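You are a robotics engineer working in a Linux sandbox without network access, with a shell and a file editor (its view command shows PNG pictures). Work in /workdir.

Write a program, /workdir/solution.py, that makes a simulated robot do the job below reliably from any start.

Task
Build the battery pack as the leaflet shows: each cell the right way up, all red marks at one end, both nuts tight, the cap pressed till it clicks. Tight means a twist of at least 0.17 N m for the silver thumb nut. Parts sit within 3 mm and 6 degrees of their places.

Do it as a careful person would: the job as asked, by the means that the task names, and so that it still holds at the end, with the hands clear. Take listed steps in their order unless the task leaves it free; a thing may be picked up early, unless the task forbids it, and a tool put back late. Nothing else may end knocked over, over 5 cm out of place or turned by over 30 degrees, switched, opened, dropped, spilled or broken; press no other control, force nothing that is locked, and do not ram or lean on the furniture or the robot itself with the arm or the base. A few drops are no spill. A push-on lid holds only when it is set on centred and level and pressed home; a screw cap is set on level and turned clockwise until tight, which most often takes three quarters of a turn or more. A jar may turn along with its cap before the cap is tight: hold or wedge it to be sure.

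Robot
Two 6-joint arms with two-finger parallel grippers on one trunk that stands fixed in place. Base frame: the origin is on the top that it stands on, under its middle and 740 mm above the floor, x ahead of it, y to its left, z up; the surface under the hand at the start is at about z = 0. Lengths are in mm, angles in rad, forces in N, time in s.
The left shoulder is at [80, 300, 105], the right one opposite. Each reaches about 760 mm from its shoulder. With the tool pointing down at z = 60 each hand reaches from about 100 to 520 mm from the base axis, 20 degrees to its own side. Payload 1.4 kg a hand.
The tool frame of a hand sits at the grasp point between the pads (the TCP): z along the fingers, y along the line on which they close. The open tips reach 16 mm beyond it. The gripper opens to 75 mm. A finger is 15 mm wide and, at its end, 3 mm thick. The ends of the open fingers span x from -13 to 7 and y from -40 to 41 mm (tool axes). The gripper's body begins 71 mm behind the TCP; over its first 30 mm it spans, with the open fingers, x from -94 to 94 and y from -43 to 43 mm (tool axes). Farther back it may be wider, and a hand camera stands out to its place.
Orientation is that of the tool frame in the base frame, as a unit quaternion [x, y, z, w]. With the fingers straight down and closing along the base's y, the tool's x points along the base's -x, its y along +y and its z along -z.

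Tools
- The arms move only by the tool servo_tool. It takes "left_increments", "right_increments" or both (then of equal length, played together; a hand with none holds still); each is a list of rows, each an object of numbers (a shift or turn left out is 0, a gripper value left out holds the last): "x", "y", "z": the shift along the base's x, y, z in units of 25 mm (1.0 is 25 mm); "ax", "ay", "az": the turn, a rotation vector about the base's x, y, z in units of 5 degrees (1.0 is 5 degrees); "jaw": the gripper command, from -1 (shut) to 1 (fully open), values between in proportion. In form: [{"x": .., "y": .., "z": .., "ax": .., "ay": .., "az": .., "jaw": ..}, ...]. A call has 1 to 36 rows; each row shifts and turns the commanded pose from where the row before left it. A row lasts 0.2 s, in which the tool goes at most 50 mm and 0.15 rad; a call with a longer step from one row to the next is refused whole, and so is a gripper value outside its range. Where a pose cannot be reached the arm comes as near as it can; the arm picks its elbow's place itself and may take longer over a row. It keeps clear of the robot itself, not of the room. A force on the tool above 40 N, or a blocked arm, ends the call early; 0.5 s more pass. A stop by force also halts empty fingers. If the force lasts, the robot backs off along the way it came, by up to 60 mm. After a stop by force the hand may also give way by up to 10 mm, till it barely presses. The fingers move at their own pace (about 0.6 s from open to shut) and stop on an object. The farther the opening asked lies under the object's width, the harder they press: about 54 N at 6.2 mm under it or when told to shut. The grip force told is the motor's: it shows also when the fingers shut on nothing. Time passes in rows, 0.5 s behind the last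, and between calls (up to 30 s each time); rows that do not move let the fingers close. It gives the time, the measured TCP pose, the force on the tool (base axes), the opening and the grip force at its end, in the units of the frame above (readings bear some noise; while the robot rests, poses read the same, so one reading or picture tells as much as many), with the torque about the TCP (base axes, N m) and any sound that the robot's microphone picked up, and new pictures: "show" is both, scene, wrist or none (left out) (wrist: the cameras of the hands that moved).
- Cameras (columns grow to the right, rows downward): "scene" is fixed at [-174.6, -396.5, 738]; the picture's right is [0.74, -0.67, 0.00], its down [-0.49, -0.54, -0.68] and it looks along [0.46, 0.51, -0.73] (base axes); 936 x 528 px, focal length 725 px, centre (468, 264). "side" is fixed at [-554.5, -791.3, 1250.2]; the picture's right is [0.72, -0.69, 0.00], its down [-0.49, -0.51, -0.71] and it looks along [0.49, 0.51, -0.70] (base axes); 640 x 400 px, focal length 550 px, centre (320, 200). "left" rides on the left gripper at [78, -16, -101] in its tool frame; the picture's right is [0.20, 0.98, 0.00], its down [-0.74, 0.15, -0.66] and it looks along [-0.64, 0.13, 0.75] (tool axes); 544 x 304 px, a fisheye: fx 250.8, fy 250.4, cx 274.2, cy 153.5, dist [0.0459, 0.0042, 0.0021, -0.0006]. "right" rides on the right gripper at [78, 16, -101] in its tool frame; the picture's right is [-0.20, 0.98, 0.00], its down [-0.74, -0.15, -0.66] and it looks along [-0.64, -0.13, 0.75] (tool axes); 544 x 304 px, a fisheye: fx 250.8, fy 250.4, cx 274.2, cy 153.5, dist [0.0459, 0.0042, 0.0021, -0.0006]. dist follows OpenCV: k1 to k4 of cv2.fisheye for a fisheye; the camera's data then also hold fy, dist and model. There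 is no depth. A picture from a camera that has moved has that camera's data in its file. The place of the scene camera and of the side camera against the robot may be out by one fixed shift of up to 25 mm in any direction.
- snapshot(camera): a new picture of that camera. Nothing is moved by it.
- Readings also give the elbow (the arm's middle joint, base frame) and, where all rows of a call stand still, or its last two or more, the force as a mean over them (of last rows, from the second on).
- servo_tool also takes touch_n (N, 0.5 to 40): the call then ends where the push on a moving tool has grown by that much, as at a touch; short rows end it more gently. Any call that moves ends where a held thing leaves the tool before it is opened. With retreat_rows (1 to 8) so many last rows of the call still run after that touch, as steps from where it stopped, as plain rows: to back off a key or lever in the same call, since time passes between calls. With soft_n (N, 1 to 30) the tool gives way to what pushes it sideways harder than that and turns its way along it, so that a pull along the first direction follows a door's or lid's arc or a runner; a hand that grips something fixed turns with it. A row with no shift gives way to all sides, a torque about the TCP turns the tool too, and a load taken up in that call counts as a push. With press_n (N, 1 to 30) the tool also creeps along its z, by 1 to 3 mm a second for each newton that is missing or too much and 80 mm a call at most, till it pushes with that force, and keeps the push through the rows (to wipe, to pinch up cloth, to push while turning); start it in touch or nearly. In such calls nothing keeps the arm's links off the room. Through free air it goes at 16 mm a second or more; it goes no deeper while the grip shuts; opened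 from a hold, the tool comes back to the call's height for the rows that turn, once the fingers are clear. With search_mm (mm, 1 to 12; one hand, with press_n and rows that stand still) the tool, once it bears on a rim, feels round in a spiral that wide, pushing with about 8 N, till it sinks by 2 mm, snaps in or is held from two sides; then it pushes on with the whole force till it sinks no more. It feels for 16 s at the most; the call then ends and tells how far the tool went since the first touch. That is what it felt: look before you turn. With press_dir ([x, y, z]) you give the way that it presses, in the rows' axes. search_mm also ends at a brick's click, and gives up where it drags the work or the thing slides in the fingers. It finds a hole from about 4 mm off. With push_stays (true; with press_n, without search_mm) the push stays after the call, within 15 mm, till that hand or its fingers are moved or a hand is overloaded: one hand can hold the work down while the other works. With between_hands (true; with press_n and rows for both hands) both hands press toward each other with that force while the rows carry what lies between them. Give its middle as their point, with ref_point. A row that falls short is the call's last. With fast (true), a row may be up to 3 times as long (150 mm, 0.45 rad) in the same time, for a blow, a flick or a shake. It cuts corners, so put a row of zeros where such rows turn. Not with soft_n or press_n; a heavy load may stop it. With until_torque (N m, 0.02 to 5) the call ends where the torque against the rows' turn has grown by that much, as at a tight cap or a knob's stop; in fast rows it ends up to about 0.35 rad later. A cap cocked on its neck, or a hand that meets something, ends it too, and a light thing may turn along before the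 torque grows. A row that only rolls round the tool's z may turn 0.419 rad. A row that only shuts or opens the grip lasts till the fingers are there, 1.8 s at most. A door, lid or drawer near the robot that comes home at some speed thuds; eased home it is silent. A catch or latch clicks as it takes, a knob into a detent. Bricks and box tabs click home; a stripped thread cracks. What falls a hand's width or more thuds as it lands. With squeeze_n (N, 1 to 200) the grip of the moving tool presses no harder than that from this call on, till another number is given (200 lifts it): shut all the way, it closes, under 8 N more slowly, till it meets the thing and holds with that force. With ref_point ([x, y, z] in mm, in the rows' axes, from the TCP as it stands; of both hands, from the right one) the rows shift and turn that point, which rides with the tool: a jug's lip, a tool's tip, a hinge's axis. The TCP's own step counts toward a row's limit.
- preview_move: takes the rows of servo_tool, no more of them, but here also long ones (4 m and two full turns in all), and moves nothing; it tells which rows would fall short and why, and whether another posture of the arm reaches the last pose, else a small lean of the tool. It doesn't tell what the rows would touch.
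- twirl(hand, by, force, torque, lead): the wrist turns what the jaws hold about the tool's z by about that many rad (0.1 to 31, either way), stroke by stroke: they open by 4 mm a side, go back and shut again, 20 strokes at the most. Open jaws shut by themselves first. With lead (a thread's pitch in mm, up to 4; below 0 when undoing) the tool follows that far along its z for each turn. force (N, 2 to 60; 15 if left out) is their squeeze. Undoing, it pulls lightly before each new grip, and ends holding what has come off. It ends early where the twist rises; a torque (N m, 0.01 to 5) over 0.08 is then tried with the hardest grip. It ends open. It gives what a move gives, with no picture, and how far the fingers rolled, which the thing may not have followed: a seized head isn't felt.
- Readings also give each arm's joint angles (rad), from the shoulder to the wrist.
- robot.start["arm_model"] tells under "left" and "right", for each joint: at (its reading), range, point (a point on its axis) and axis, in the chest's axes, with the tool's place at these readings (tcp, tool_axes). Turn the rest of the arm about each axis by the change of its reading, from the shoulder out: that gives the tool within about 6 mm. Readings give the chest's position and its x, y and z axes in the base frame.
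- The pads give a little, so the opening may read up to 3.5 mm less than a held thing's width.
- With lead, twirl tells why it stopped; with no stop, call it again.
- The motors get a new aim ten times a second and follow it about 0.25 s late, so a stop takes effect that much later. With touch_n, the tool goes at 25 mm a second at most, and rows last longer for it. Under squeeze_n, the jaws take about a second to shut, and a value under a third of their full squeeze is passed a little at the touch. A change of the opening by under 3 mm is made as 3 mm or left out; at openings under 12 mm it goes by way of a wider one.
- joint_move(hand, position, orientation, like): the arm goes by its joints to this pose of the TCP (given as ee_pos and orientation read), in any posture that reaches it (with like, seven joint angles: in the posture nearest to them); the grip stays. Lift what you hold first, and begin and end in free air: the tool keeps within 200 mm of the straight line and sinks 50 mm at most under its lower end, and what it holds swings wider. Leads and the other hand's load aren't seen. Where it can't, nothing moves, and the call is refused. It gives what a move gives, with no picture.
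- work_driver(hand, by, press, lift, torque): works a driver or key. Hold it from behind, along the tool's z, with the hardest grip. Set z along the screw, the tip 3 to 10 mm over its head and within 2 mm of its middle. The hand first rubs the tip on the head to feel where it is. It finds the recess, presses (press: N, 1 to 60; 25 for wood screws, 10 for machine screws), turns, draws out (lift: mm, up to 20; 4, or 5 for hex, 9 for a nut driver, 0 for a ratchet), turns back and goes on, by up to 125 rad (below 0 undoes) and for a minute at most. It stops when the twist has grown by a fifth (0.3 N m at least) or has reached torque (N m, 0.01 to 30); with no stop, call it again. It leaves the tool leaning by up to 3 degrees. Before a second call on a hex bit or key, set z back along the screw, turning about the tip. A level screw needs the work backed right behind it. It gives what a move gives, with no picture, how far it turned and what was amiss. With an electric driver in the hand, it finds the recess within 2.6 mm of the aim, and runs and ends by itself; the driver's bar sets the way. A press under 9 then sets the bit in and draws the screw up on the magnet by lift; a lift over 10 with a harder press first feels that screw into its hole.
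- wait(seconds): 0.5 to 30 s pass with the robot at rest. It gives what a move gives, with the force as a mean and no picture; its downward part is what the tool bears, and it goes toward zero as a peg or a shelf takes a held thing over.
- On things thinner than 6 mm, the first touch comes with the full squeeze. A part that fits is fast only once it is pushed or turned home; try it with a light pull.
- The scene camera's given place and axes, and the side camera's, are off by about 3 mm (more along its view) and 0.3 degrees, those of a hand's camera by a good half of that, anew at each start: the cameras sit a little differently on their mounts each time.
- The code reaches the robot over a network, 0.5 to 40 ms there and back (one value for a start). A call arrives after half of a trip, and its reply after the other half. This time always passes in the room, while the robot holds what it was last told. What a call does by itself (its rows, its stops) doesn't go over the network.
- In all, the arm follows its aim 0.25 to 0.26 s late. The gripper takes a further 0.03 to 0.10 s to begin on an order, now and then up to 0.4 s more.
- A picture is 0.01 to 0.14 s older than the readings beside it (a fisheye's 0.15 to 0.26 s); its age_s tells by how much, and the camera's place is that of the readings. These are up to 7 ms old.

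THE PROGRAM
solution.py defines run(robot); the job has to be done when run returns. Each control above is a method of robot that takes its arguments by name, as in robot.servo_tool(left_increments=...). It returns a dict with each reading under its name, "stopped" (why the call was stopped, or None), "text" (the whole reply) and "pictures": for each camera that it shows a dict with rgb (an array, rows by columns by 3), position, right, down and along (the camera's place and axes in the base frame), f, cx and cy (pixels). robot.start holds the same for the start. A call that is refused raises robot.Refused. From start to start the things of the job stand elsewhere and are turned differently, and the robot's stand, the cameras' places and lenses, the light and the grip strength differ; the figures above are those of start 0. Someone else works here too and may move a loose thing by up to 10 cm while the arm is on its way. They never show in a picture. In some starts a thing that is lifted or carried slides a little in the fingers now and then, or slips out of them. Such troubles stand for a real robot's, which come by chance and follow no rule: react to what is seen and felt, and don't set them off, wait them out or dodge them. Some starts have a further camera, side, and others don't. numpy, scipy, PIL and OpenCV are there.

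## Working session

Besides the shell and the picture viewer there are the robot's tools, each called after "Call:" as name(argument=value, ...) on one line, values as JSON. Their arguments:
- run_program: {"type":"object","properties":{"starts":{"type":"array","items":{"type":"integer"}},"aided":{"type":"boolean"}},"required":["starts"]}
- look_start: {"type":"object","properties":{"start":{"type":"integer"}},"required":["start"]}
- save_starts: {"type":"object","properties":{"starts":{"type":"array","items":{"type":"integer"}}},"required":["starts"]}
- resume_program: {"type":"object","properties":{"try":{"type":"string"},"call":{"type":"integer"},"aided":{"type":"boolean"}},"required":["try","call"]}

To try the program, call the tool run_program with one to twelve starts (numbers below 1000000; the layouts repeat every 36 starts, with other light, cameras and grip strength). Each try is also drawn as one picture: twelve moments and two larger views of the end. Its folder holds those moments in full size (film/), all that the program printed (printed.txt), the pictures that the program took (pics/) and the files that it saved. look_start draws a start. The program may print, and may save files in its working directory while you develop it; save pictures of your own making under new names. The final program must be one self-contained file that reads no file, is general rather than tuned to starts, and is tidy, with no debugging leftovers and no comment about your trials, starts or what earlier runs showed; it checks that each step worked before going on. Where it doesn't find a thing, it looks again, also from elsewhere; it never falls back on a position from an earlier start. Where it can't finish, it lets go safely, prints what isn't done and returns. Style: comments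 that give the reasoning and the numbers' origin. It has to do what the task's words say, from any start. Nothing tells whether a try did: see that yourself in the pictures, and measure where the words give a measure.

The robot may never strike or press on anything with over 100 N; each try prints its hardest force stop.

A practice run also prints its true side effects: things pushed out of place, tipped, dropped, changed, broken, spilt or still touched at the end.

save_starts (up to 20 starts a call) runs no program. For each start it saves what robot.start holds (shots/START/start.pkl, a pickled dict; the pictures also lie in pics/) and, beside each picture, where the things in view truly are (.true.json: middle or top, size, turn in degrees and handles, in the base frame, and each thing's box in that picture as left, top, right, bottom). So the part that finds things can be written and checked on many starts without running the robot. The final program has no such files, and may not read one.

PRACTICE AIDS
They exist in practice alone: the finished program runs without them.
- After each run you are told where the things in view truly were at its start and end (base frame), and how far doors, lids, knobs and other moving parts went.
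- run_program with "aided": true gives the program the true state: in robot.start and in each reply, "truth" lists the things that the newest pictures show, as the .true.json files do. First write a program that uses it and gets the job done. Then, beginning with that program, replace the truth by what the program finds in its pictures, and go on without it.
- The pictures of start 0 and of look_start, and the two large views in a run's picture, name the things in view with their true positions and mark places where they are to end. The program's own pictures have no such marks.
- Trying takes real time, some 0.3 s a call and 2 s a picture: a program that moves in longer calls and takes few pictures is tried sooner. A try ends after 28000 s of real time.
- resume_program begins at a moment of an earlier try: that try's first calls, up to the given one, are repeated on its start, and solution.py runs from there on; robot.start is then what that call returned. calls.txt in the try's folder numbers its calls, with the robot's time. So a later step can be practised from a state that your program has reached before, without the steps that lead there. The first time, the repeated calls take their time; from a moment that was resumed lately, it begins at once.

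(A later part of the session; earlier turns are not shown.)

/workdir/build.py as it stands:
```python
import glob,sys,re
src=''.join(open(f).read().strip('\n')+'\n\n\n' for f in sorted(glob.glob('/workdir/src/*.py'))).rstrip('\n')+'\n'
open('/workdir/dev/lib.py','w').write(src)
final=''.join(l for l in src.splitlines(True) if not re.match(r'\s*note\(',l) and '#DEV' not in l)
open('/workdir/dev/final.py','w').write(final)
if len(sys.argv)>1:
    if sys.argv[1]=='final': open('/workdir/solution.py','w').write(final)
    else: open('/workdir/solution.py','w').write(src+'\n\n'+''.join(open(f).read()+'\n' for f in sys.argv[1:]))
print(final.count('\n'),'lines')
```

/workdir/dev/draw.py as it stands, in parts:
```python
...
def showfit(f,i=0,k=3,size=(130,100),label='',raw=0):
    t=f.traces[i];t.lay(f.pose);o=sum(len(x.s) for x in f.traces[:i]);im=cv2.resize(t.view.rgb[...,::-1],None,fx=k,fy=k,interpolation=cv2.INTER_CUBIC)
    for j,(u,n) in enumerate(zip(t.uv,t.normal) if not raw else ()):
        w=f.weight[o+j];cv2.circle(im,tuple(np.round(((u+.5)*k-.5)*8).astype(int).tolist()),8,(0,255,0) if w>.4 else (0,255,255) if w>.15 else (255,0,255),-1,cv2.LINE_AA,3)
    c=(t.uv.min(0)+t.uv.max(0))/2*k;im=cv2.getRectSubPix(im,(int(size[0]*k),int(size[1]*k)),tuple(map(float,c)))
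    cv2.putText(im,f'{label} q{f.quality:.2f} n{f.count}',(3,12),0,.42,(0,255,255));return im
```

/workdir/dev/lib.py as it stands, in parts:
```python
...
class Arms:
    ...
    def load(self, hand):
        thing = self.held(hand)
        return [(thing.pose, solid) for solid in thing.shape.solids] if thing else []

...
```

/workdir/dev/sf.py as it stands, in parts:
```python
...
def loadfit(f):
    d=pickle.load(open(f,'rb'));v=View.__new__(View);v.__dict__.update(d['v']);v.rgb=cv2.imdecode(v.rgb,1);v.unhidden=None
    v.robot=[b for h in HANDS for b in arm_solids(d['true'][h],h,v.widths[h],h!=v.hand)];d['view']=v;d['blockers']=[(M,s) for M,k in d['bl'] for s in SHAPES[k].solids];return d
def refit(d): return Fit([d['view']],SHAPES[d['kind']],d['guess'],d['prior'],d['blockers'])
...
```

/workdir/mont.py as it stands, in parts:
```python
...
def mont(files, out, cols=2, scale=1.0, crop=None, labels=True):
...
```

```bash
cd /workdir && cat dev/sf.py | head -60; ls runs/050_start135 runs/050_start135/pics | tail -30; tail -30 runs/050_start135/trace.txt
```

```text
"""python3 dev/sf.py RUN[,RUN] [k=3 w=110 h=90 c=6 kind=.. raw=1] idx.. : refit and draw"""
import sys;sys.path[:0]=['/workdir/dev','/workdir']
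from draw import *;from mont import mont
def loadfit(f):
    d=pickle.load(open(f,'rb'));v=View.__new__(View);v.__dict__.update(d['v']);v.rgb=cv2.imdecode(v.rgb,1);v.unhidden=None
    v.robot=[b for h in HANDS for b in arm_solids(d['true'][h],h,v.widths[h],h!=v.hand)];d['view']=v;d['blockers']=[(M,s) for M,k in d['bl'] for s in SHAPES[k].solids];return d
def refit(d): return Fit([d['view']],SHAPES[d['kind']],d['guess'],d['prior'],d['blockers'])
if __name__=='__main__':
    o=dict(k=3,w=110,h=90,c=5,kind='',raw=0,n=40);idx=[]
    for a in sys.argv[2:]:
        if '=' in a: k,x=a.split('=');o[k]=x if k=='kind' else float(x)
        else: idx.append(int(a))
    ims=[]
    for run in sys.argv[1].split(','):
        for f in sorted(glob.glob(f'/workdir/runs/{run}/fits/*.pkl')):
            i=int(f[-7:-4])
            if idx and i not in idx: continue
            if not any(k in pickle.load(open(f,'rb'))['kind'] for k in o['kind'].split(',')): continue
            d=loadfit(f);ft=refit(d)
            if not ft.traces: print(i,'no traces');continue
            ims.append(showfit(ft,k=o['k'],size=(o['w'],o['h']),label=f"{run.split('start')[1]}/{i} {d['kind']}",raw=o['raw']))
    mont(ims[:int(o['n'])],'/workdir/v/a.png',int(o['c']),1)
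789_left.json
789_left.png
795_right.json
795_right.png
869_right.json
869_right.png
876_right.json
876_right.png
878_right.json
878_right.png
883_left.json
883_left.png
904_left.json
904_left.png
912_right.json
912_right.png
914_right.json
914_right.png
923_right.json
923_right.png
925_right.json
925_right.png
927_right.json
927_right.png
932_right.json
932_right.png
936_right.json
936_right.png
955_right.json
955_right.png
   # press [ 0.18 -0.28  0.37  0.01 -0.    3.14] [-1.4, 0.4, 0.5] False
885 t1628.7 attempt>fit>insert>enter>goes_in n2  r[289.4, -3.0, 107.8] F[0, 0, 0] w20.4  
   # press [ 0.09  0.   -2.02  0.01 -0.    3.14] [-0.5, 0.2, 0.3] False
886 t1629.7 attempt>fit>insert>enter>goes_in n2  r[289.3, -3.2, 106.7] F[0, 0, 2] w20.4  
   # press [ 0.07  0.02 -3.    0.01 -0.    3.14] [-0.3, -0.5, 1.7] False
887 t1630.6 attempt>fit>insert>enter>goes_in n2  r[289.2, -3.0, 106.5] F[-1, 1, 3] w20.4  
   # press [-0.27 -0.22 -3.24  0.01 -0.01  3.14] [-0.7, 0.7, 2.8] False
888 t1631.5 attempt>fit>insert>enter>goes_in n2  r[289.6, -3.1, 106.1] F[-2, 3, 6] w20.4  
   # press [ 0.1   0.63 -3.77 -0.01  0.02 -3.14] [-1.6, 2.8, 5.8] False
889 t1632.5 attempt>fit>insert>enter>goes_in n2  r[289.5, -2.9, 105.9] F[-2, 0, 6] w20.4  
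   # press [-0.13  0.28 -3.83 -0.01  0.03 -3.14] [-2.2, 0.0, 5.5] False
890 t1633.4 attempt>fit>insert>enter>goes_in n2  r[289.6, -3.1, 105.5] F[-3, 0, 8] w20.4  
   # press [ 0.05  0.68 -4.04 -0.02  0.03 -3.14] [-2.7, 0.2, 7.5] False
891 t1634.3 attempt>fit>insert>enter>goes_in n2  r[290.8, -3.1, 105.7] F[-2, 0, 7] w20.4  
   # press [-0.06  1.77 -3.75 -0.02  0.05 -3.14] [-1.8, 0.4, 6.9] False
892 t1635.3 attempt>fit>insert>enter>goes_in n2  r[291.7, -3.0, 105.5] F[-3, 1, 8] w20.4  
   # press [-0.15  2.94 -3.68  0.02 -0.06  3.14] [-3.1, 1.2, 7.7] False
893 t1636.2 attempt>fit>insert>enter>goes_in n2  r[291.1, -3.2, 104.3] F[-6, -3, 7] w20.4  heard: snap
   # press [ 0.18  2.5  -5.11 -0.01  0.07 -3.14] [-5.7, -2.9, 7.0] True
894 t1638.0 attempt>fit>insert>enter>goes_in>glide n6  r[290.0, -3.1, 105.2] F[0, 5, 2] w20.4  
895 t1639.1 attempt>fit>insert>release>jaws n2  r[291.2, -2.4, 105.8] F[0, 0, 0] w29.2  
896 t1640.2 attempt>fit>insert>release>withdraw>glide n3  r[291.2, -2.1, 134.8] F[0, 0, 0] w29.2  
897 t1641.0 attempt>fit>insert>release>see>look n1 {'show': 'wrist'} r[291.1, -2.1, 134.7] F[0, 0, -1] w29.2  
   # fit277 r case q0.92 n67 ok d[-0.6, 1.1, 0.6] [-0.0, 0.1, -0.1] sd[1.3, 1.0, 1.2]
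   # fit278 r cap q0.65 n24 ok d[-0.2, 0.1, -2.7] [-0.6, -0.7, 0.3] sd[1.1, 1.1, 3.2]
   # seated True [ 0.3  0.  -1.1] [0.6 0.7 0.3]
   # times [45, 81, 25, 38, 46, 35, 61, 67, 34, 35, 66, 77, 36, 46, 36, 44, 74, 36, 113, 190, 39, 279, 83, 54]
898 t1642.2 attempt>finish>back_off>jaws n2  r[291.0, -2.3, 136.2] F[-1, 0, 0] w41.4  
899 t1643.5 attempt>finish>back_off>withdraw>glide n4  r[291.6, -2.3, 180.4] F[1, 3, 1] w41.4  
900 t1651.7 attempt>finish>back_off>park>travel n36  r[252.0, -346.6, 233.5] F[2, -2, 3] w41.4  
```

```bash
cd /workdir && cat > dev/lastviews.py <<'EOF'
import sys,glob,pickle;sys.path[:0]=['/workdir/dev','/workdir']
from sf import *
ims=[]
for run in sorted(glob.glob('/workdir/runs/'+sys.argv[1]+'*')):
    fs=[f for f in sorted(glob.glob(run+'/fits/*.pkl')) if pickle.load(open(f,'rb'))['kind']=='cap']
    if not fs: continue
    d=loadfit(fs[-1]);ft=refit(d)
    ims.append(showfit(ft,k=2.2,size=(190,150),label=run.split('start')[1],raw=1))
mont(ims,'/workdir/v/a.png',4,1)
EOF
./py dev/lastviews.py 050; ls start0/pics; ls runs/050_start135
```

```text
000_left.json
000_left.png
000_right.json
000_right.png
000_scene.json
000_scene.png
000_side.json
000_side.png
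calls.txt
film
film.png
fits
keep
pics
printed.txt
solution.py
trace.txt
```

View /workdir/v/a.png

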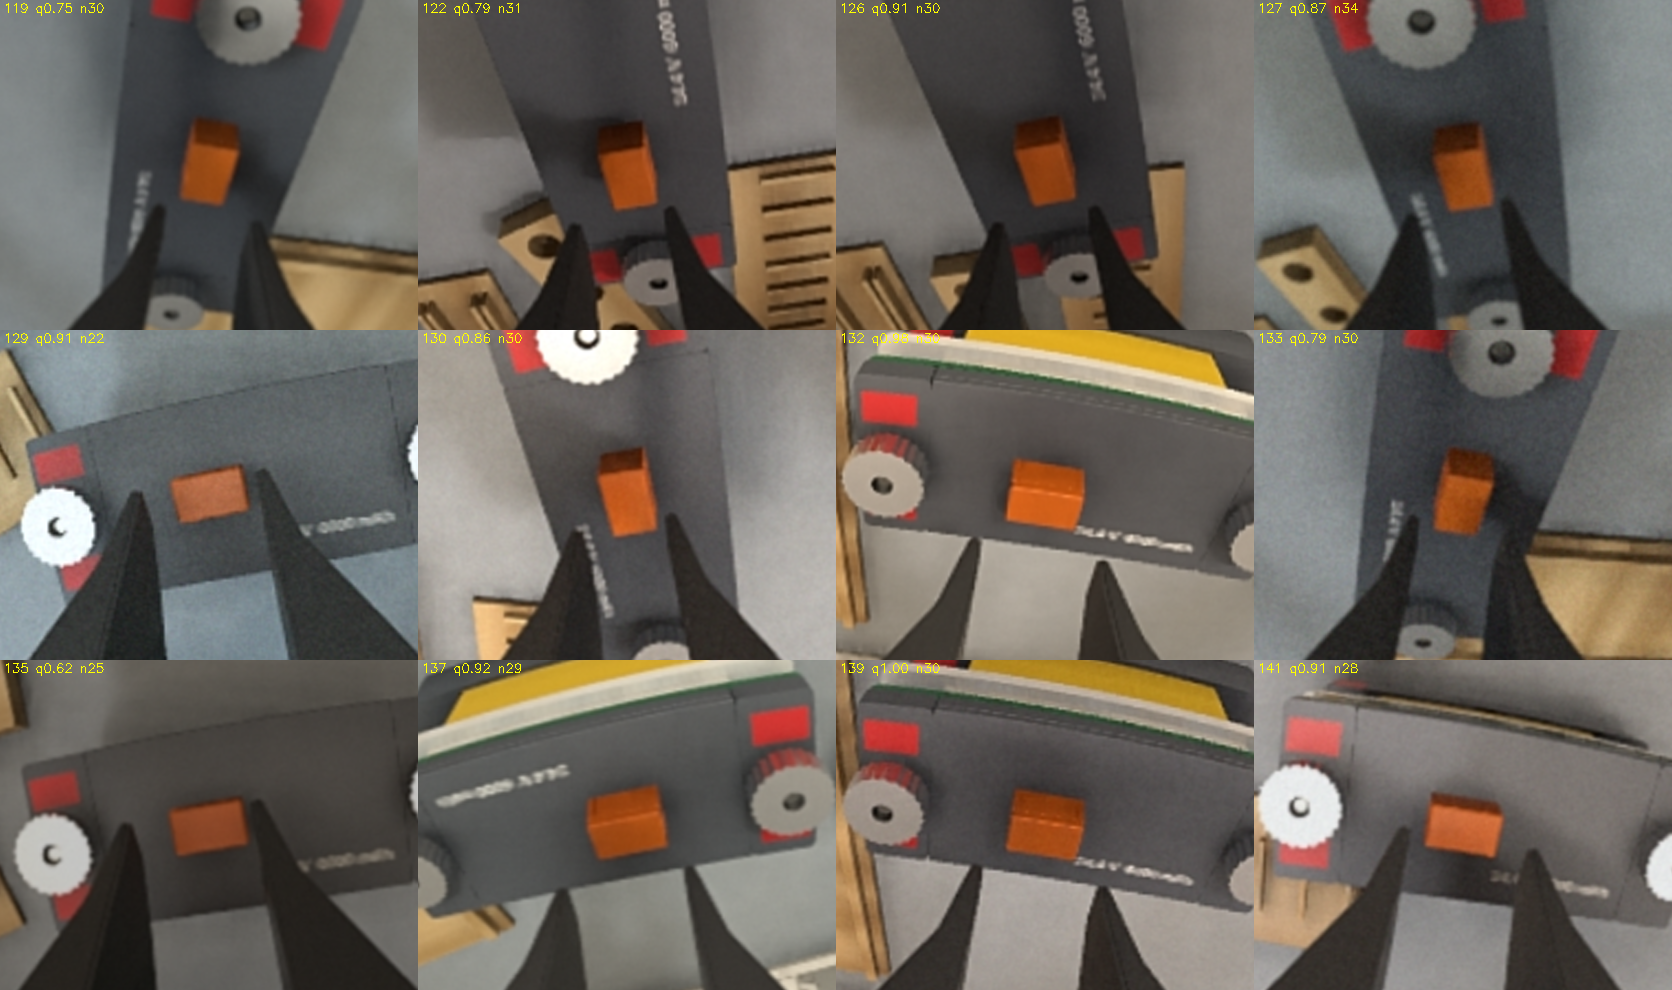

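```bash
cd /workdir && python3 build.py >/dev/null && wc -c dev/final.py && sed -n 1,480p dev/final.py
```

```text
132446 dev/final.py
"""Builds the battery pack of the leaflet, with both arms and their hand cameras.

The arms first look over the whole table. Parts are found by their colours, and their poses by fitting
their edges to the pictures. The joints are read with errors of some degrees, so one filter estimates
those errors along with the parts, and each part is looked at again before and after it is taken and
before and after it is put in. A step that fails is tried again after backing off and, if a part has
been lost, after a new look round. `Job.steps`, at the end, lists the steps.
"""

import copy
import functools
import itertools

import cv2
import numpy as np
from scipy.spatial import ConvexHull
from scipy.spatial.transform import Rotation

RNG = np.random.default_rng(0)
DEG = np.pi / 180
HANDS = ("left", "right")
SIDE = {"left": 1, "right": -1}
OTHER = {"left": "right", "right": "left"}


# ------------------------------------------------------------------ poses
# A pose is a 4 x 4 matrix, in mm. A twist is a shift and a rotation vector.

def rot(vector):
    return cv2.Rodrigues(np.asarray(vector, float))[0]


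def rotvec(M):
    return Rotation.from_matrix(M[:3, :3]).as_rotvec()


def pose(R=np.eye(3), p=(0, 0, 0)):
    M = np.eye(4)
    M[:3, :3], M[:3, 3] = R, p
    return M


def shift(x=0, y=0, z=0):
    return pose(p=(x, y, z))


def turn(x=0, y=0, z=0):
    return pose(rot((x, y, z)))


def inv(M):
    return pose(M[:3, :3].T, -M[:3, :3].T @ M[:3, 3])


def carry(M, points):
    return np.asarray(points) @ M[:3, :3].T + M[:3, 3]


def exp(twist):
    return pose(rot(twist[3:]), twist[:3])


def log(M):
    return np.r_[M[:3, 3], rotvec(M)]


def skew(v):
    return np.array([[0, -v[2], v[1]], [v[2], 0, -v[0]], [-v[1], v[0], 0]])


def adjoint(M):
    """Takes a small twist in the axes of M to those that M is given in."""
    A = np.zeros((6, 6))
    A[:3, :3] = A[3:, 3:] = M[:3, :3]
    A[:3, 3:] = skew(M[:3, 3]) @ M[:3, :3]
    return A


def spread(*sigmas):
    """A twist's covariance from its scatter in mm and degrees."""
    return np.diag((np.array(sigmas) * (1, 1, 1, DEG, DEG, DEG)) ** 2)


def spread_at(M, *sigmas):
    """The same for a scatter about another point and along its axes."""
    return adjoint(M) @ spread(*sigmas) @ adjoint(M).T


def blend(A, B, t):
    return pose(rot(t * rotvec(B @ inv(A))) @ A[:3, :3], A[:3, 3] + t * (B[:3, 3] - A[:3, 3]))


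def unit(v):
    return v / (np.linalg.norm(v, axis=-1, keepdims=True) + 1e-12)


def heading(M):
    return np.arctan2(M[1, 0], M[0, 0])


def tilt(M):
    return np.arccos(np.clip(M[2, 2], -1, 1))


def grid(*axes):
    return np.stack(np.meshgrid(*axes, indexing="ij"), -1).reshape(-1, len(axes)).astype(float)


# -------------------------------------------------------------- kinematics
# Link lengths and joint ranges are those of robot.start["arm_model"]. The
# joints are base, shoulder, elbow, wrist pitch, wrist yaw and roll.

Q_LOW = np.array([-2.5, -1.536, -1.536, -1.536, -1.536, -2.06])
Q_HIGH = np.array([2.5, 2.06, 1.483, 1.536, 1.536, 2.06])
JOINT_AXIS = (2, 1, 1, 1, 2, 0)
LINK_SHIFT = ((0, 0, 0), (20, 0, 0), (0, 0, 264), (245, 0, 60), (74, 0, 0), (0, 0, 0))
TOOL = pose(rot((0, np.pi / 2, 0)), (166.3, 0, -44))
DOWN = turn(y=np.pi)


def arm_base(hand):
    return np.array([60, 300 * SIDE[hand], 105.0])


def link_poses(q, hand):
    """The six links' poses and, last, the tool's."""
    M, out = pose(p=arm_base(hand)), []
    for angle, axis, step in zip(q, JOINT_AXIS, LINK_SHIFT):
        M = M @ pose(rot(np.eye(3)[axis] * angle), step)
        out.append(M)
    return out + [M @ TOOL]


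def fk(q, hand):
    return link_poses(q, hand)[-1]


def ik(M, hand):
    """Joints for one tool pose or a stack of them, elbow up; NaN out of reach."""
    R = M[..., :3, :3]
    wrist = M[..., :3, 3] - R @ np.array([44, 0, 166.3]) - arm_base(hand)
    base = np.arctan2(wrist[..., 1], wrist[..., 0])
    c, s = np.cos(base), np.sin(base)
    ahead = c * R[..., 0, 2] + s * R[..., 1, 2]
    yaw = np.arcsin(np.clip(c * R[..., 1, 2] - s * R[..., 0, 2], -1, 1))
    pitch = (np.arctan2(-R[..., 2, 2], ahead) + np.pi / 2) % (2 * np.pi) - np.pi / 2
    u = np.hypot(wrist[..., 0], wrist[..., 1]) - 20 - 74 * np.cos(pitch)
    v = wrist[..., 2] + 74 * np.sin(pitch)
    upper, fore = 264, np.hypot(245, 60)
    cosine = (u * u + v * v - upper ** 2 - fore ** 2) / (2 * upper * fore)
    bend = np.arccos(np.where(np.abs(cosine) < 0.985, cosine, np.nan))
    shoulder = np.arctan2(u, v) - np.arctan2(fore * np.sin(bend), upper + fore * np.cos(bend))
    elbow = bend - np.arctan2(245, 60)
    up = np.stack([c * np.sin(pitch), s * np.sin(pitch), np.cos(pitch)], -1)
    roll = np.arctan2((up * R[..., :, 1]).sum(-1), -(up * R[..., :, 0]).sum(-1))
    return np.stack([base, shoulder, elbow, pitch - shoulder - elbow, yaw, roll], -1)


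def joint_room(q):
    """How far the nearest joint stop is, in rad; negative if there is no such posture."""
    return np.nan_to_num(np.minimum(q - Q_LOW, Q_HIGH - q).min(-1), nan=-1)


# The robot stops a hand that comes near its own arm. These balls (tool axes: x, y, z, radius), kept off the
# axes of upper arm and base, give that limit within about 10 mm, as preview_move tells it.
HAND_BALLS = np.array([(0, 40, -15, 60), (0, -40, -15, 60), (-45, 38, -65, 78), (-45, -38, -65, 78), (81, 0, -116, 68)])


def own_gap(M, q, hand):
    """How far the hand is from that limit, for one tool pose and its joints or stacks of them."""
    balls = HAND_BALLS[:, :3] @ np.swapaxes(M[..., :3, :3], -1, -2) + M[..., None, :3, 3] - arm_base(hand)
    out = np.stack([np.cos(q[..., :1]), np.sin(q[..., :1]), 0 * q[..., :1]], -1)
    upper = np.sin(q[..., 1:2, None]) * out + np.cos(q[..., 1:2, None]) * (0, 0, 1)
    along = np.clip(((balls - 20 * out) * upper).sum(-1, keepdims=True), 0, 264)
    to_arm = np.linalg.norm(balls - 20 * out - along * upper, axis=-1)
    to_base = np.linalg.norm(balls - np.clip(balls, (0, 0, -76), 0), axis=-1) - 8
    return np.nan_to_num((np.minimum(to_arm, to_base) - HAND_BALLS[:, 3]).min(-1), nan=-99)


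def joint_twists(q, hand):
    """The twist of the tool, in its own axes, for a unit turn of each joint."""
    *links, tool = link_poses(q, hand)
    return np.stack([adjoint(inv(tool) @ L)[:, 3 + axis] for L, axis in zip(links, JOINT_AXIS)], 1)


# Rough centres of mass (mm, link axes) and masses (kg): they only give the sag its shape.
LINK_MASSES = ((1, (0, 0, 132), 1.2), (2, (120, 0, 50), 1.0), (3, (55, 0, 30), 0.45),
               (4, (10, 0, 0), 0.4), (5, (85, 0, -10), 0.7))


def gravity_torques(q, hand):
    links, torque = link_poses(q, hand), np.zeros(6)
    for k, centre, mass in LINK_MASSES:
        at = carry(links[k], centre)
        for j in range(1, k + 1):
            arm, axis = at - links[j][:3, 3], links[j][:3, JOINT_AXIS[j]]
            torque[j] += 0.00981 * mass * (arm[0] * axis[1] - arm[1] * axis[0])
    return torque


def read_pose(reply, hand):
    return pose(Rotation.from_quat(reply[hand + "_orientation"]).as_matrix(), reply[hand + "_ee_pos"])


# ------------------------------------------------------------------ solids

class Solid:
    """A convex body: it blocks sight lines and is kept clear of."""

    def __init__(self, corners):
        self.corners = np.asarray(corners, float)
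        self.planes = np.unique(ConvexHull(self.corners).equations.round(6), axis=0)
        self.centre = (self.corners.min(0) + self.corners.max(0)) / 2
        self.radius = np.linalg.norm(self.corners - self.centre, axis=1).max()

    def distance(self, points):
        """Negative inside; outside, a lower bound on the distance."""
        return (points @ self.planes[:, :3].T + self.planes[:, 3]).max(-1)

    def blocks(self, eye, points, grow=0.0):
        a = self.planes[:, :3] @ eye + self.planes[:, 3] - grow
        b = points @ self.planes[:, :3].T + self.planes[:, 3] - grow
        t = a / np.where(np.abs(a - b) < 1e-9, 1e-9, a - b)
        enter = np.where((a > 0) & (b <= 0), t, 0).max(1)
        leave = np.where((a <= 0) & (b > 0), t, 1).min(1)
        return (enter < leave) & ~((a > 0) & (b > 0)).any(1)

    def skin(self, step):
        """Points all over the surface, about a step apart."""
        out = []
        for a, b, c in self.corners[ConvexHull(self.corners).simplices]:
            n = int(max(np.linalg.norm(b - a), np.linalg.norm(c - a), np.linalg.norm(c - b)) / step) + 1
            w = grid(range(n + 1), range(n + 1)) / n
            w = w[w.sum(1) < 1.001]
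            out.append(a + w[:, :1] * (b - a) + w[:, 1:] * (c - a))
        out = np.concatenate(out)
        return out[np.unique(np.round(out / (0.8 * step)), axis=0, return_index=True)[1]]


def cuboid(xs, ys, zs):
    return Solid(grid(xs, ys, zs))


def prism(x, y, r, zs, sides=10):
    angles = np.arange(sides) * 2 * np.pi / sides
    return Solid([(x + r * np.cos(a), y + r * np.sin(a), z) for a in angles for z in zs])


def hidden(eye, points, bodies, grow=0.0):
    """Which points the bodies, pairs of a pose and a solid, hide from the eye."""
    out = np.zeros(len(points), bool)
    rays = points - eye
    for M, solid in bodies:
        to = carry(M, solid.centre) - eye
        along = np.clip(rays @ to / (rays * rays).sum(1), 0, 1)
        near = ~out & (np.linalg.norm(along[:, None] * rays - to, axis=1) < solid.radius + grow + 1)
        if near.any():
            back = inv(M)
            out[near] = solid.blocks(carry(back, eye), carry(back, points[near]), grow)
    return out


# Cuts through a finger as the cameras show it: z, least x, greatest x and thickness, in tool axes.
TIP = 16
FINGER_CUTS = ((TIP, -9, 6, 3), (0, -22, 6, 6), (-20, -42, 4, 13), (-40, -72, 2, 25), (-58, -94, 0, 28))
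FINGERS = [(side, Solid([(x, side * y, z) for z, *xs, thick in cuts for x in xs for y in (0, thick)]))
           for side in (1, -1) for cuts in zip(FINGER_CUTS, FINGER_CUTS[1:])]
HAND_BODY = [cuboid((-90, -3), (-45, 45), (-110, -60)), prism(-44, 0, 32, (-175, -110)),
             cuboid((-20, 75), (-22, 22), (-126, -98))]
CAMERA_BOX = {hand: cuboid((66, 104), np.array([-22, 22]) - 16 * SIDE[hand], (-126, -82)) for hand in HANDS}
# Boxes round the links, by link number and in link axes.
ARM_BODY = ((0, cuboid((-40, 54), (-44, 44), (-105, 36))), (1, cuboid((-36, 36), (-42, 42), (-30, 300))),
            (2, cuboid((-35, 275), (-36, 36), (-30, 92))), (3, cuboid((-30, 105), (-40, 40), (-35, 75))))


def hand_solids(hand, width, camera=True):
    """Poses in tool axes and solids of a gripper opened to this width."""
    body = HAND_BODY + [CAMERA_BOX[hand]] if camera else HAND_BODY[:2]
    return [(shift(y=side * width / 2), s) for side, s in FINGERS] + [(np.eye(4), s) for s in body]


def arm_solids(q, hand, width, camera=True):
    links = link_poses(q, hand)
    return ([(links[k], s) for k, s in ARM_BODY]
            + [(links[-1] @ M, s) for M, s in hand_solids(hand, width, camera)])


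# ---------------------------------------------------------------- pictures

def ramp(x, zero, one):
    return np.clip((x - zero) / (one - zero), 0, 1)


def hues(low, high, saturation):
    """How far a colour lies in a band of hues (degrees) and is strong enough."""
    def grade(h, s, v):
        off = np.abs((h - (low + high) / 2 + 180) % 360 - 180) - (high - low) / 2
        return ramp(off, 6, 0) * ramp(s, saturation - 0.2, saturation) * ramp(s * v, 0.06, 0.14)
    return grade


def greys(low, high):
    def grade(h, s, v):
        return ramp(s * v, 0.22 + 0.1 * v, 0.1 + 0.1 * v) * ramp(v, low - 0.2, low) * ramp(v, high + 0.2, high)
    return grade


# Graded 0 to 1 from hue, saturation and value, with the bare table at value 1. The bands are wide,
# as the cameras differ and a bright one washes the colours out.
COLOURS = {
    "any": lambda h, s, v: np.ones_like(v),
    "red": hues(-18, 7, 0.45), "orange": hues(12, 34, 0.62), "copper": hues(10, 28, 0.55), "brass": hues(25, 60, 0.55),
    "yellow": hues(43, 62, 0.72), "green": hues(115, 155, 0.35), "teal": hues(165, 195, 0.42),
    "blue": hues(208, 238, 0.42), "wood": hues(26, 46, 0.32),
    "black": greys(0, 0.5), "dark": greys(0, 0.9), "pale": greys(0.55, 9),
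    "table": lambda h, s, v: ramp(s, 0.2, 0.12) * ramp(v, 0.62, 0.72) * ramp(v, 1.35, 1.25),
    "light": lambda h, s, v: v * (1 - s), "bright": lambda h, s, v: v,
}
COLOUR_NAMES = list(COLOURS)


def sample(image, uv, method=cv2.INTER_LINEAR):
    flat = np.nan_to_num(uv).astype(np.float32).reshape(-1, 2)
    count = len(flat)
    flat = np.pad(flat, ((0, -count % 1024), (0, 0))).reshape(-1, 1024, 2)
    out = cv2.remap(image, flat, None, method, borderMode=cv2.BORDER_REPLICATE)
    return out.reshape((-1,) + image.shape[2:])[:count].reshape(uv.shape[:-1] + image.shape[2:])


def read_joints(reply, hand):
    """The joint readings are rounded and the pose is noisy; together they are better than either."""
    raw, side = reply[hand + "_joint angles"], SIDE[hand]
    q = np.array([-side * raw[0], raw[1], raw[3] - np.pi / 2, raw[4], side * (raw[5] - np.pi / 2), -side * raw[6]])
    J = joint_twists(q, hand)[:3]
    miss = carry(inv(fk(q, hand)), reply[hand + "_ee_pos"])
    return q + J.T @ np.linalg.solve(J @ J.T + np.eye(3) * (0.25 / (0.04 * DEG)) ** 2, miss)


def camera_mount(reply, hand):
    picture = reply["pictures"][hand]
    u, _, vt = np.linalg.svd(np.array([picture[k] for k in ("right", "down", "along")]).T)
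    return inv(read_pose(reply, hand)) @ pose(u @ vt, picture["position"])


class View:
    """A picture of a hand's fisheye camera, with the readings that go with it."""

    def __init__(self, reply, hand):
        picture = reply["pictures"][hand]
        self.hand, self.rgb = hand, np.ascontiguousarray(picture["rgb"])
        self.focal = np.array([picture["f"], picture["fy"]])
        self.centre = np.array([picture["cx"], picture["cy"]])
        self.dist = np.asarray(picture["dist"])
        self.size = np.array(self.rgb.shape[1::-1])
        self.joints = {h: read_joints(reply, h) for h in HANDS}
        self.widths = {h: reply[h + "_gripper_width"] for h in HANDS}
        self.camera = self.robot = self.white = self.unhidden = None

    def radius(self, angle):
        a, k = angle * angle, self.dist
        return angle * (1 + a * (k[0] + a * (k[1] + a * (k[2] + a * k[3]))))

    def pixels(self, local):
        r = np.hypot(local[..., 0], local[..., 1]) + 1e-9
        return self.centre + self.focal * local[..., :2] * (self.radius(np.arctan2(r, local[..., 2])) / r)[..., None]

    def project(self, points):
        return self.pixels(carry(inv(self.camera), points))

    def rays(self, uv):
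        """Unit sight lines in the camera's axes."""
        xy = (uv - self.centre) / self.focal
        r = np.linalg.norm(xy, axis=-1) + 1e-9
        table = np.linspace(0, 1.5, 300)
        angle = np.interp(r, self.radius(table), table)
        return np.concatenate([xy * (np.sin(angle) / r)[..., None], np.cos(angle)[..., None]], -1)

    def inside(self, uv, border=3):
        """The lens leaves the picture's corners black, beyond 66 degrees."""
        return (((uv > border) & (uv < self.size - 1 - border)).all(-1)
                & (np.linalg.norm((uv - self.centre) / self.focal, axis=-1) < 1.15))

    def free(self):
        """Per pixel, 1 where the robot does not stand in the picture."""
        if self.unhidden is None:
            w, h = self.size // 4
            uv = grid(np.arange(h) * 4 + 1.5, np.arange(w) * 4 + 1.5)[:, ::-1]
            far = carry(self.camera, 900 * self.rays(uv))
            clear = self.inside(uv, 0) & ~hidden(self.camera[:3, 3], far, self.robot, 2.5)
            self.unhidden = clear.reshape(h, w).astype(np.float32)
        return cv2.resize(self.unhidden, tuple(self.size))

    def dazzled(self):
        """Whether the camera is so bright that the table and white things look alike."""
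        return self.white.max() > 215

    def balanced(self, gamma=1.0):
        """Colours scaled so that the bare table reads 1, 1, 1."""
        return cv2.LUT(self.rgb, np.float32((np.arange(256)[:, None, None] / self.white) ** gamma))

    @functools.lru_cache(maxsize=4)
    def linear(self):
        """Blur mixes light, so edges lie in their true places once the gamma of 2.2 is undone."""
        return self.balanced(2.2)

    @functools.lru_cache(maxsize=4)
    def hsv(self):
        return cv2.split(cv2.cvtColor(cv2.GaussianBlur(self.balanced(), (0, 0), 0.6), cv2.COLOR_RGB2HSV))

    @functools.lru_cache(maxsize=20)
    def colour(self, name):
        return COLOURS[name](*self.hsv()).astype(np.float32)


def table_colour(views):
    """The commonest greyish colour on the table in front of the robot."""
    found = []
    for view in views:
        points = np.c_[grid(np.arange(100, 460, 8), np.arange(-450, 600, 8)), np.zeros(45 * 132)]
        uv = view.project(points)
        found.append(sample(view.rgb, uv[view.inside(uv) & (sample(view.free(), uv) > 0.99)]))
    found = np.concatenate(found).astype(float)
    found = found[(found.min(1) > 0.72 * found.max(1)) & (found.min(1) > 45)]
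    level = np.median(found.mean(1))
    return np.median(found[np.abs(found.mean(1) / level - 1) < 0.15], axis=0)


# ------------------------------------------------------------------ shapes

EX, EY, EZ = np.eye(3)
FLAT = np.zeros(3)


class Shape:
    """A part as the edges that a camera can see of it, and as solids.

    An edge sample has a place, a tangent, the way into its own face, that face's normal and the
    normal of the face beyond it, the colours on its two sides and which side is lighter (if known).
    """

    def __init__(self):
        self.samples, self.tubes, self.solids, self.raised = [], [], [], []

    def edge(self, at, tangent, inward, normal, beyond, colour, outside="any", lighter=0, crease=True,
             window=(0, 0, 0, 0)):
        self.samples.append(np.r_[at, tangent, inward, normal, beyond, COLOUR_NAMES.index(colour),
                                  COLOUR_NAMES.index(outside), lighter, crease, window])

    def line(self, a, b, step, trim, *rest, **more):
        a, b = np.asarray(a, float), np.asarray(b, float)
        length = np.linalg.norm(b - a)
        count = max(2, int((length - 2 * trim) / step) + 1)
        for t in np.linspace(trim, length - trim, count) if length > 2 * trim + 1 else ():
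            self.edge(a + t * unit(b - a), unit(b - a), *rest, **more)

    def box(self, xs, ys, zs, colour, step=7, trim=2.0, lighter=0, raised=False, crease=True):
        solid = cuboid(xs, ys, zs)
        (self.raised if raised else self.solids).append(solid)
        ends, axes = np.array([xs, ys, zs], float), np.eye(3)
        for face, other, run in itertools.permutations(range(3)):
            for i, j in itertools.product((0, 1), repeat=2):
                a, b = np.zeros(3), np.zeros(3)
                a[face] = b[face] = ends[face, i]
                a[other] = b[other] = ends[other, j]
                a[run], b[run] = ends[run]
                beyond = axes[other] * (2 * j - 1)
                self.line(a, b, step, trim, -beyond, axes[face] * (2 * i - 1), beyond, colour,
                          lighter=lighter, crease=crease and face == 2)

    def patch(self, xs, ys, z, colour, outside, step=4, lighter=0):
        for x, sign in zip(xs, (1, -1)):
            self.line((x, ys[0], z), (x, ys[1], z), step, 2, sign * EX, EZ, FLAT, colour, outside, lighter)
        for y, sign in zip(ys, (1, -1)):
            self.line((xs[0], y, z), (xs[1], y, z), step, 2, sign * EY, EZ, FLAT, colour, outside, lighter)

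    @staticmethod
    def ring(x, y, z, r, count):
        for angle in (np.arange(count) + 0.5) * 2 * np.pi / count:
            out = np.array([np.cos(angle), np.sin(angle), 0])
            yield np.array([x, y, z]) + r * out, np.cross(EZ, out), out
```

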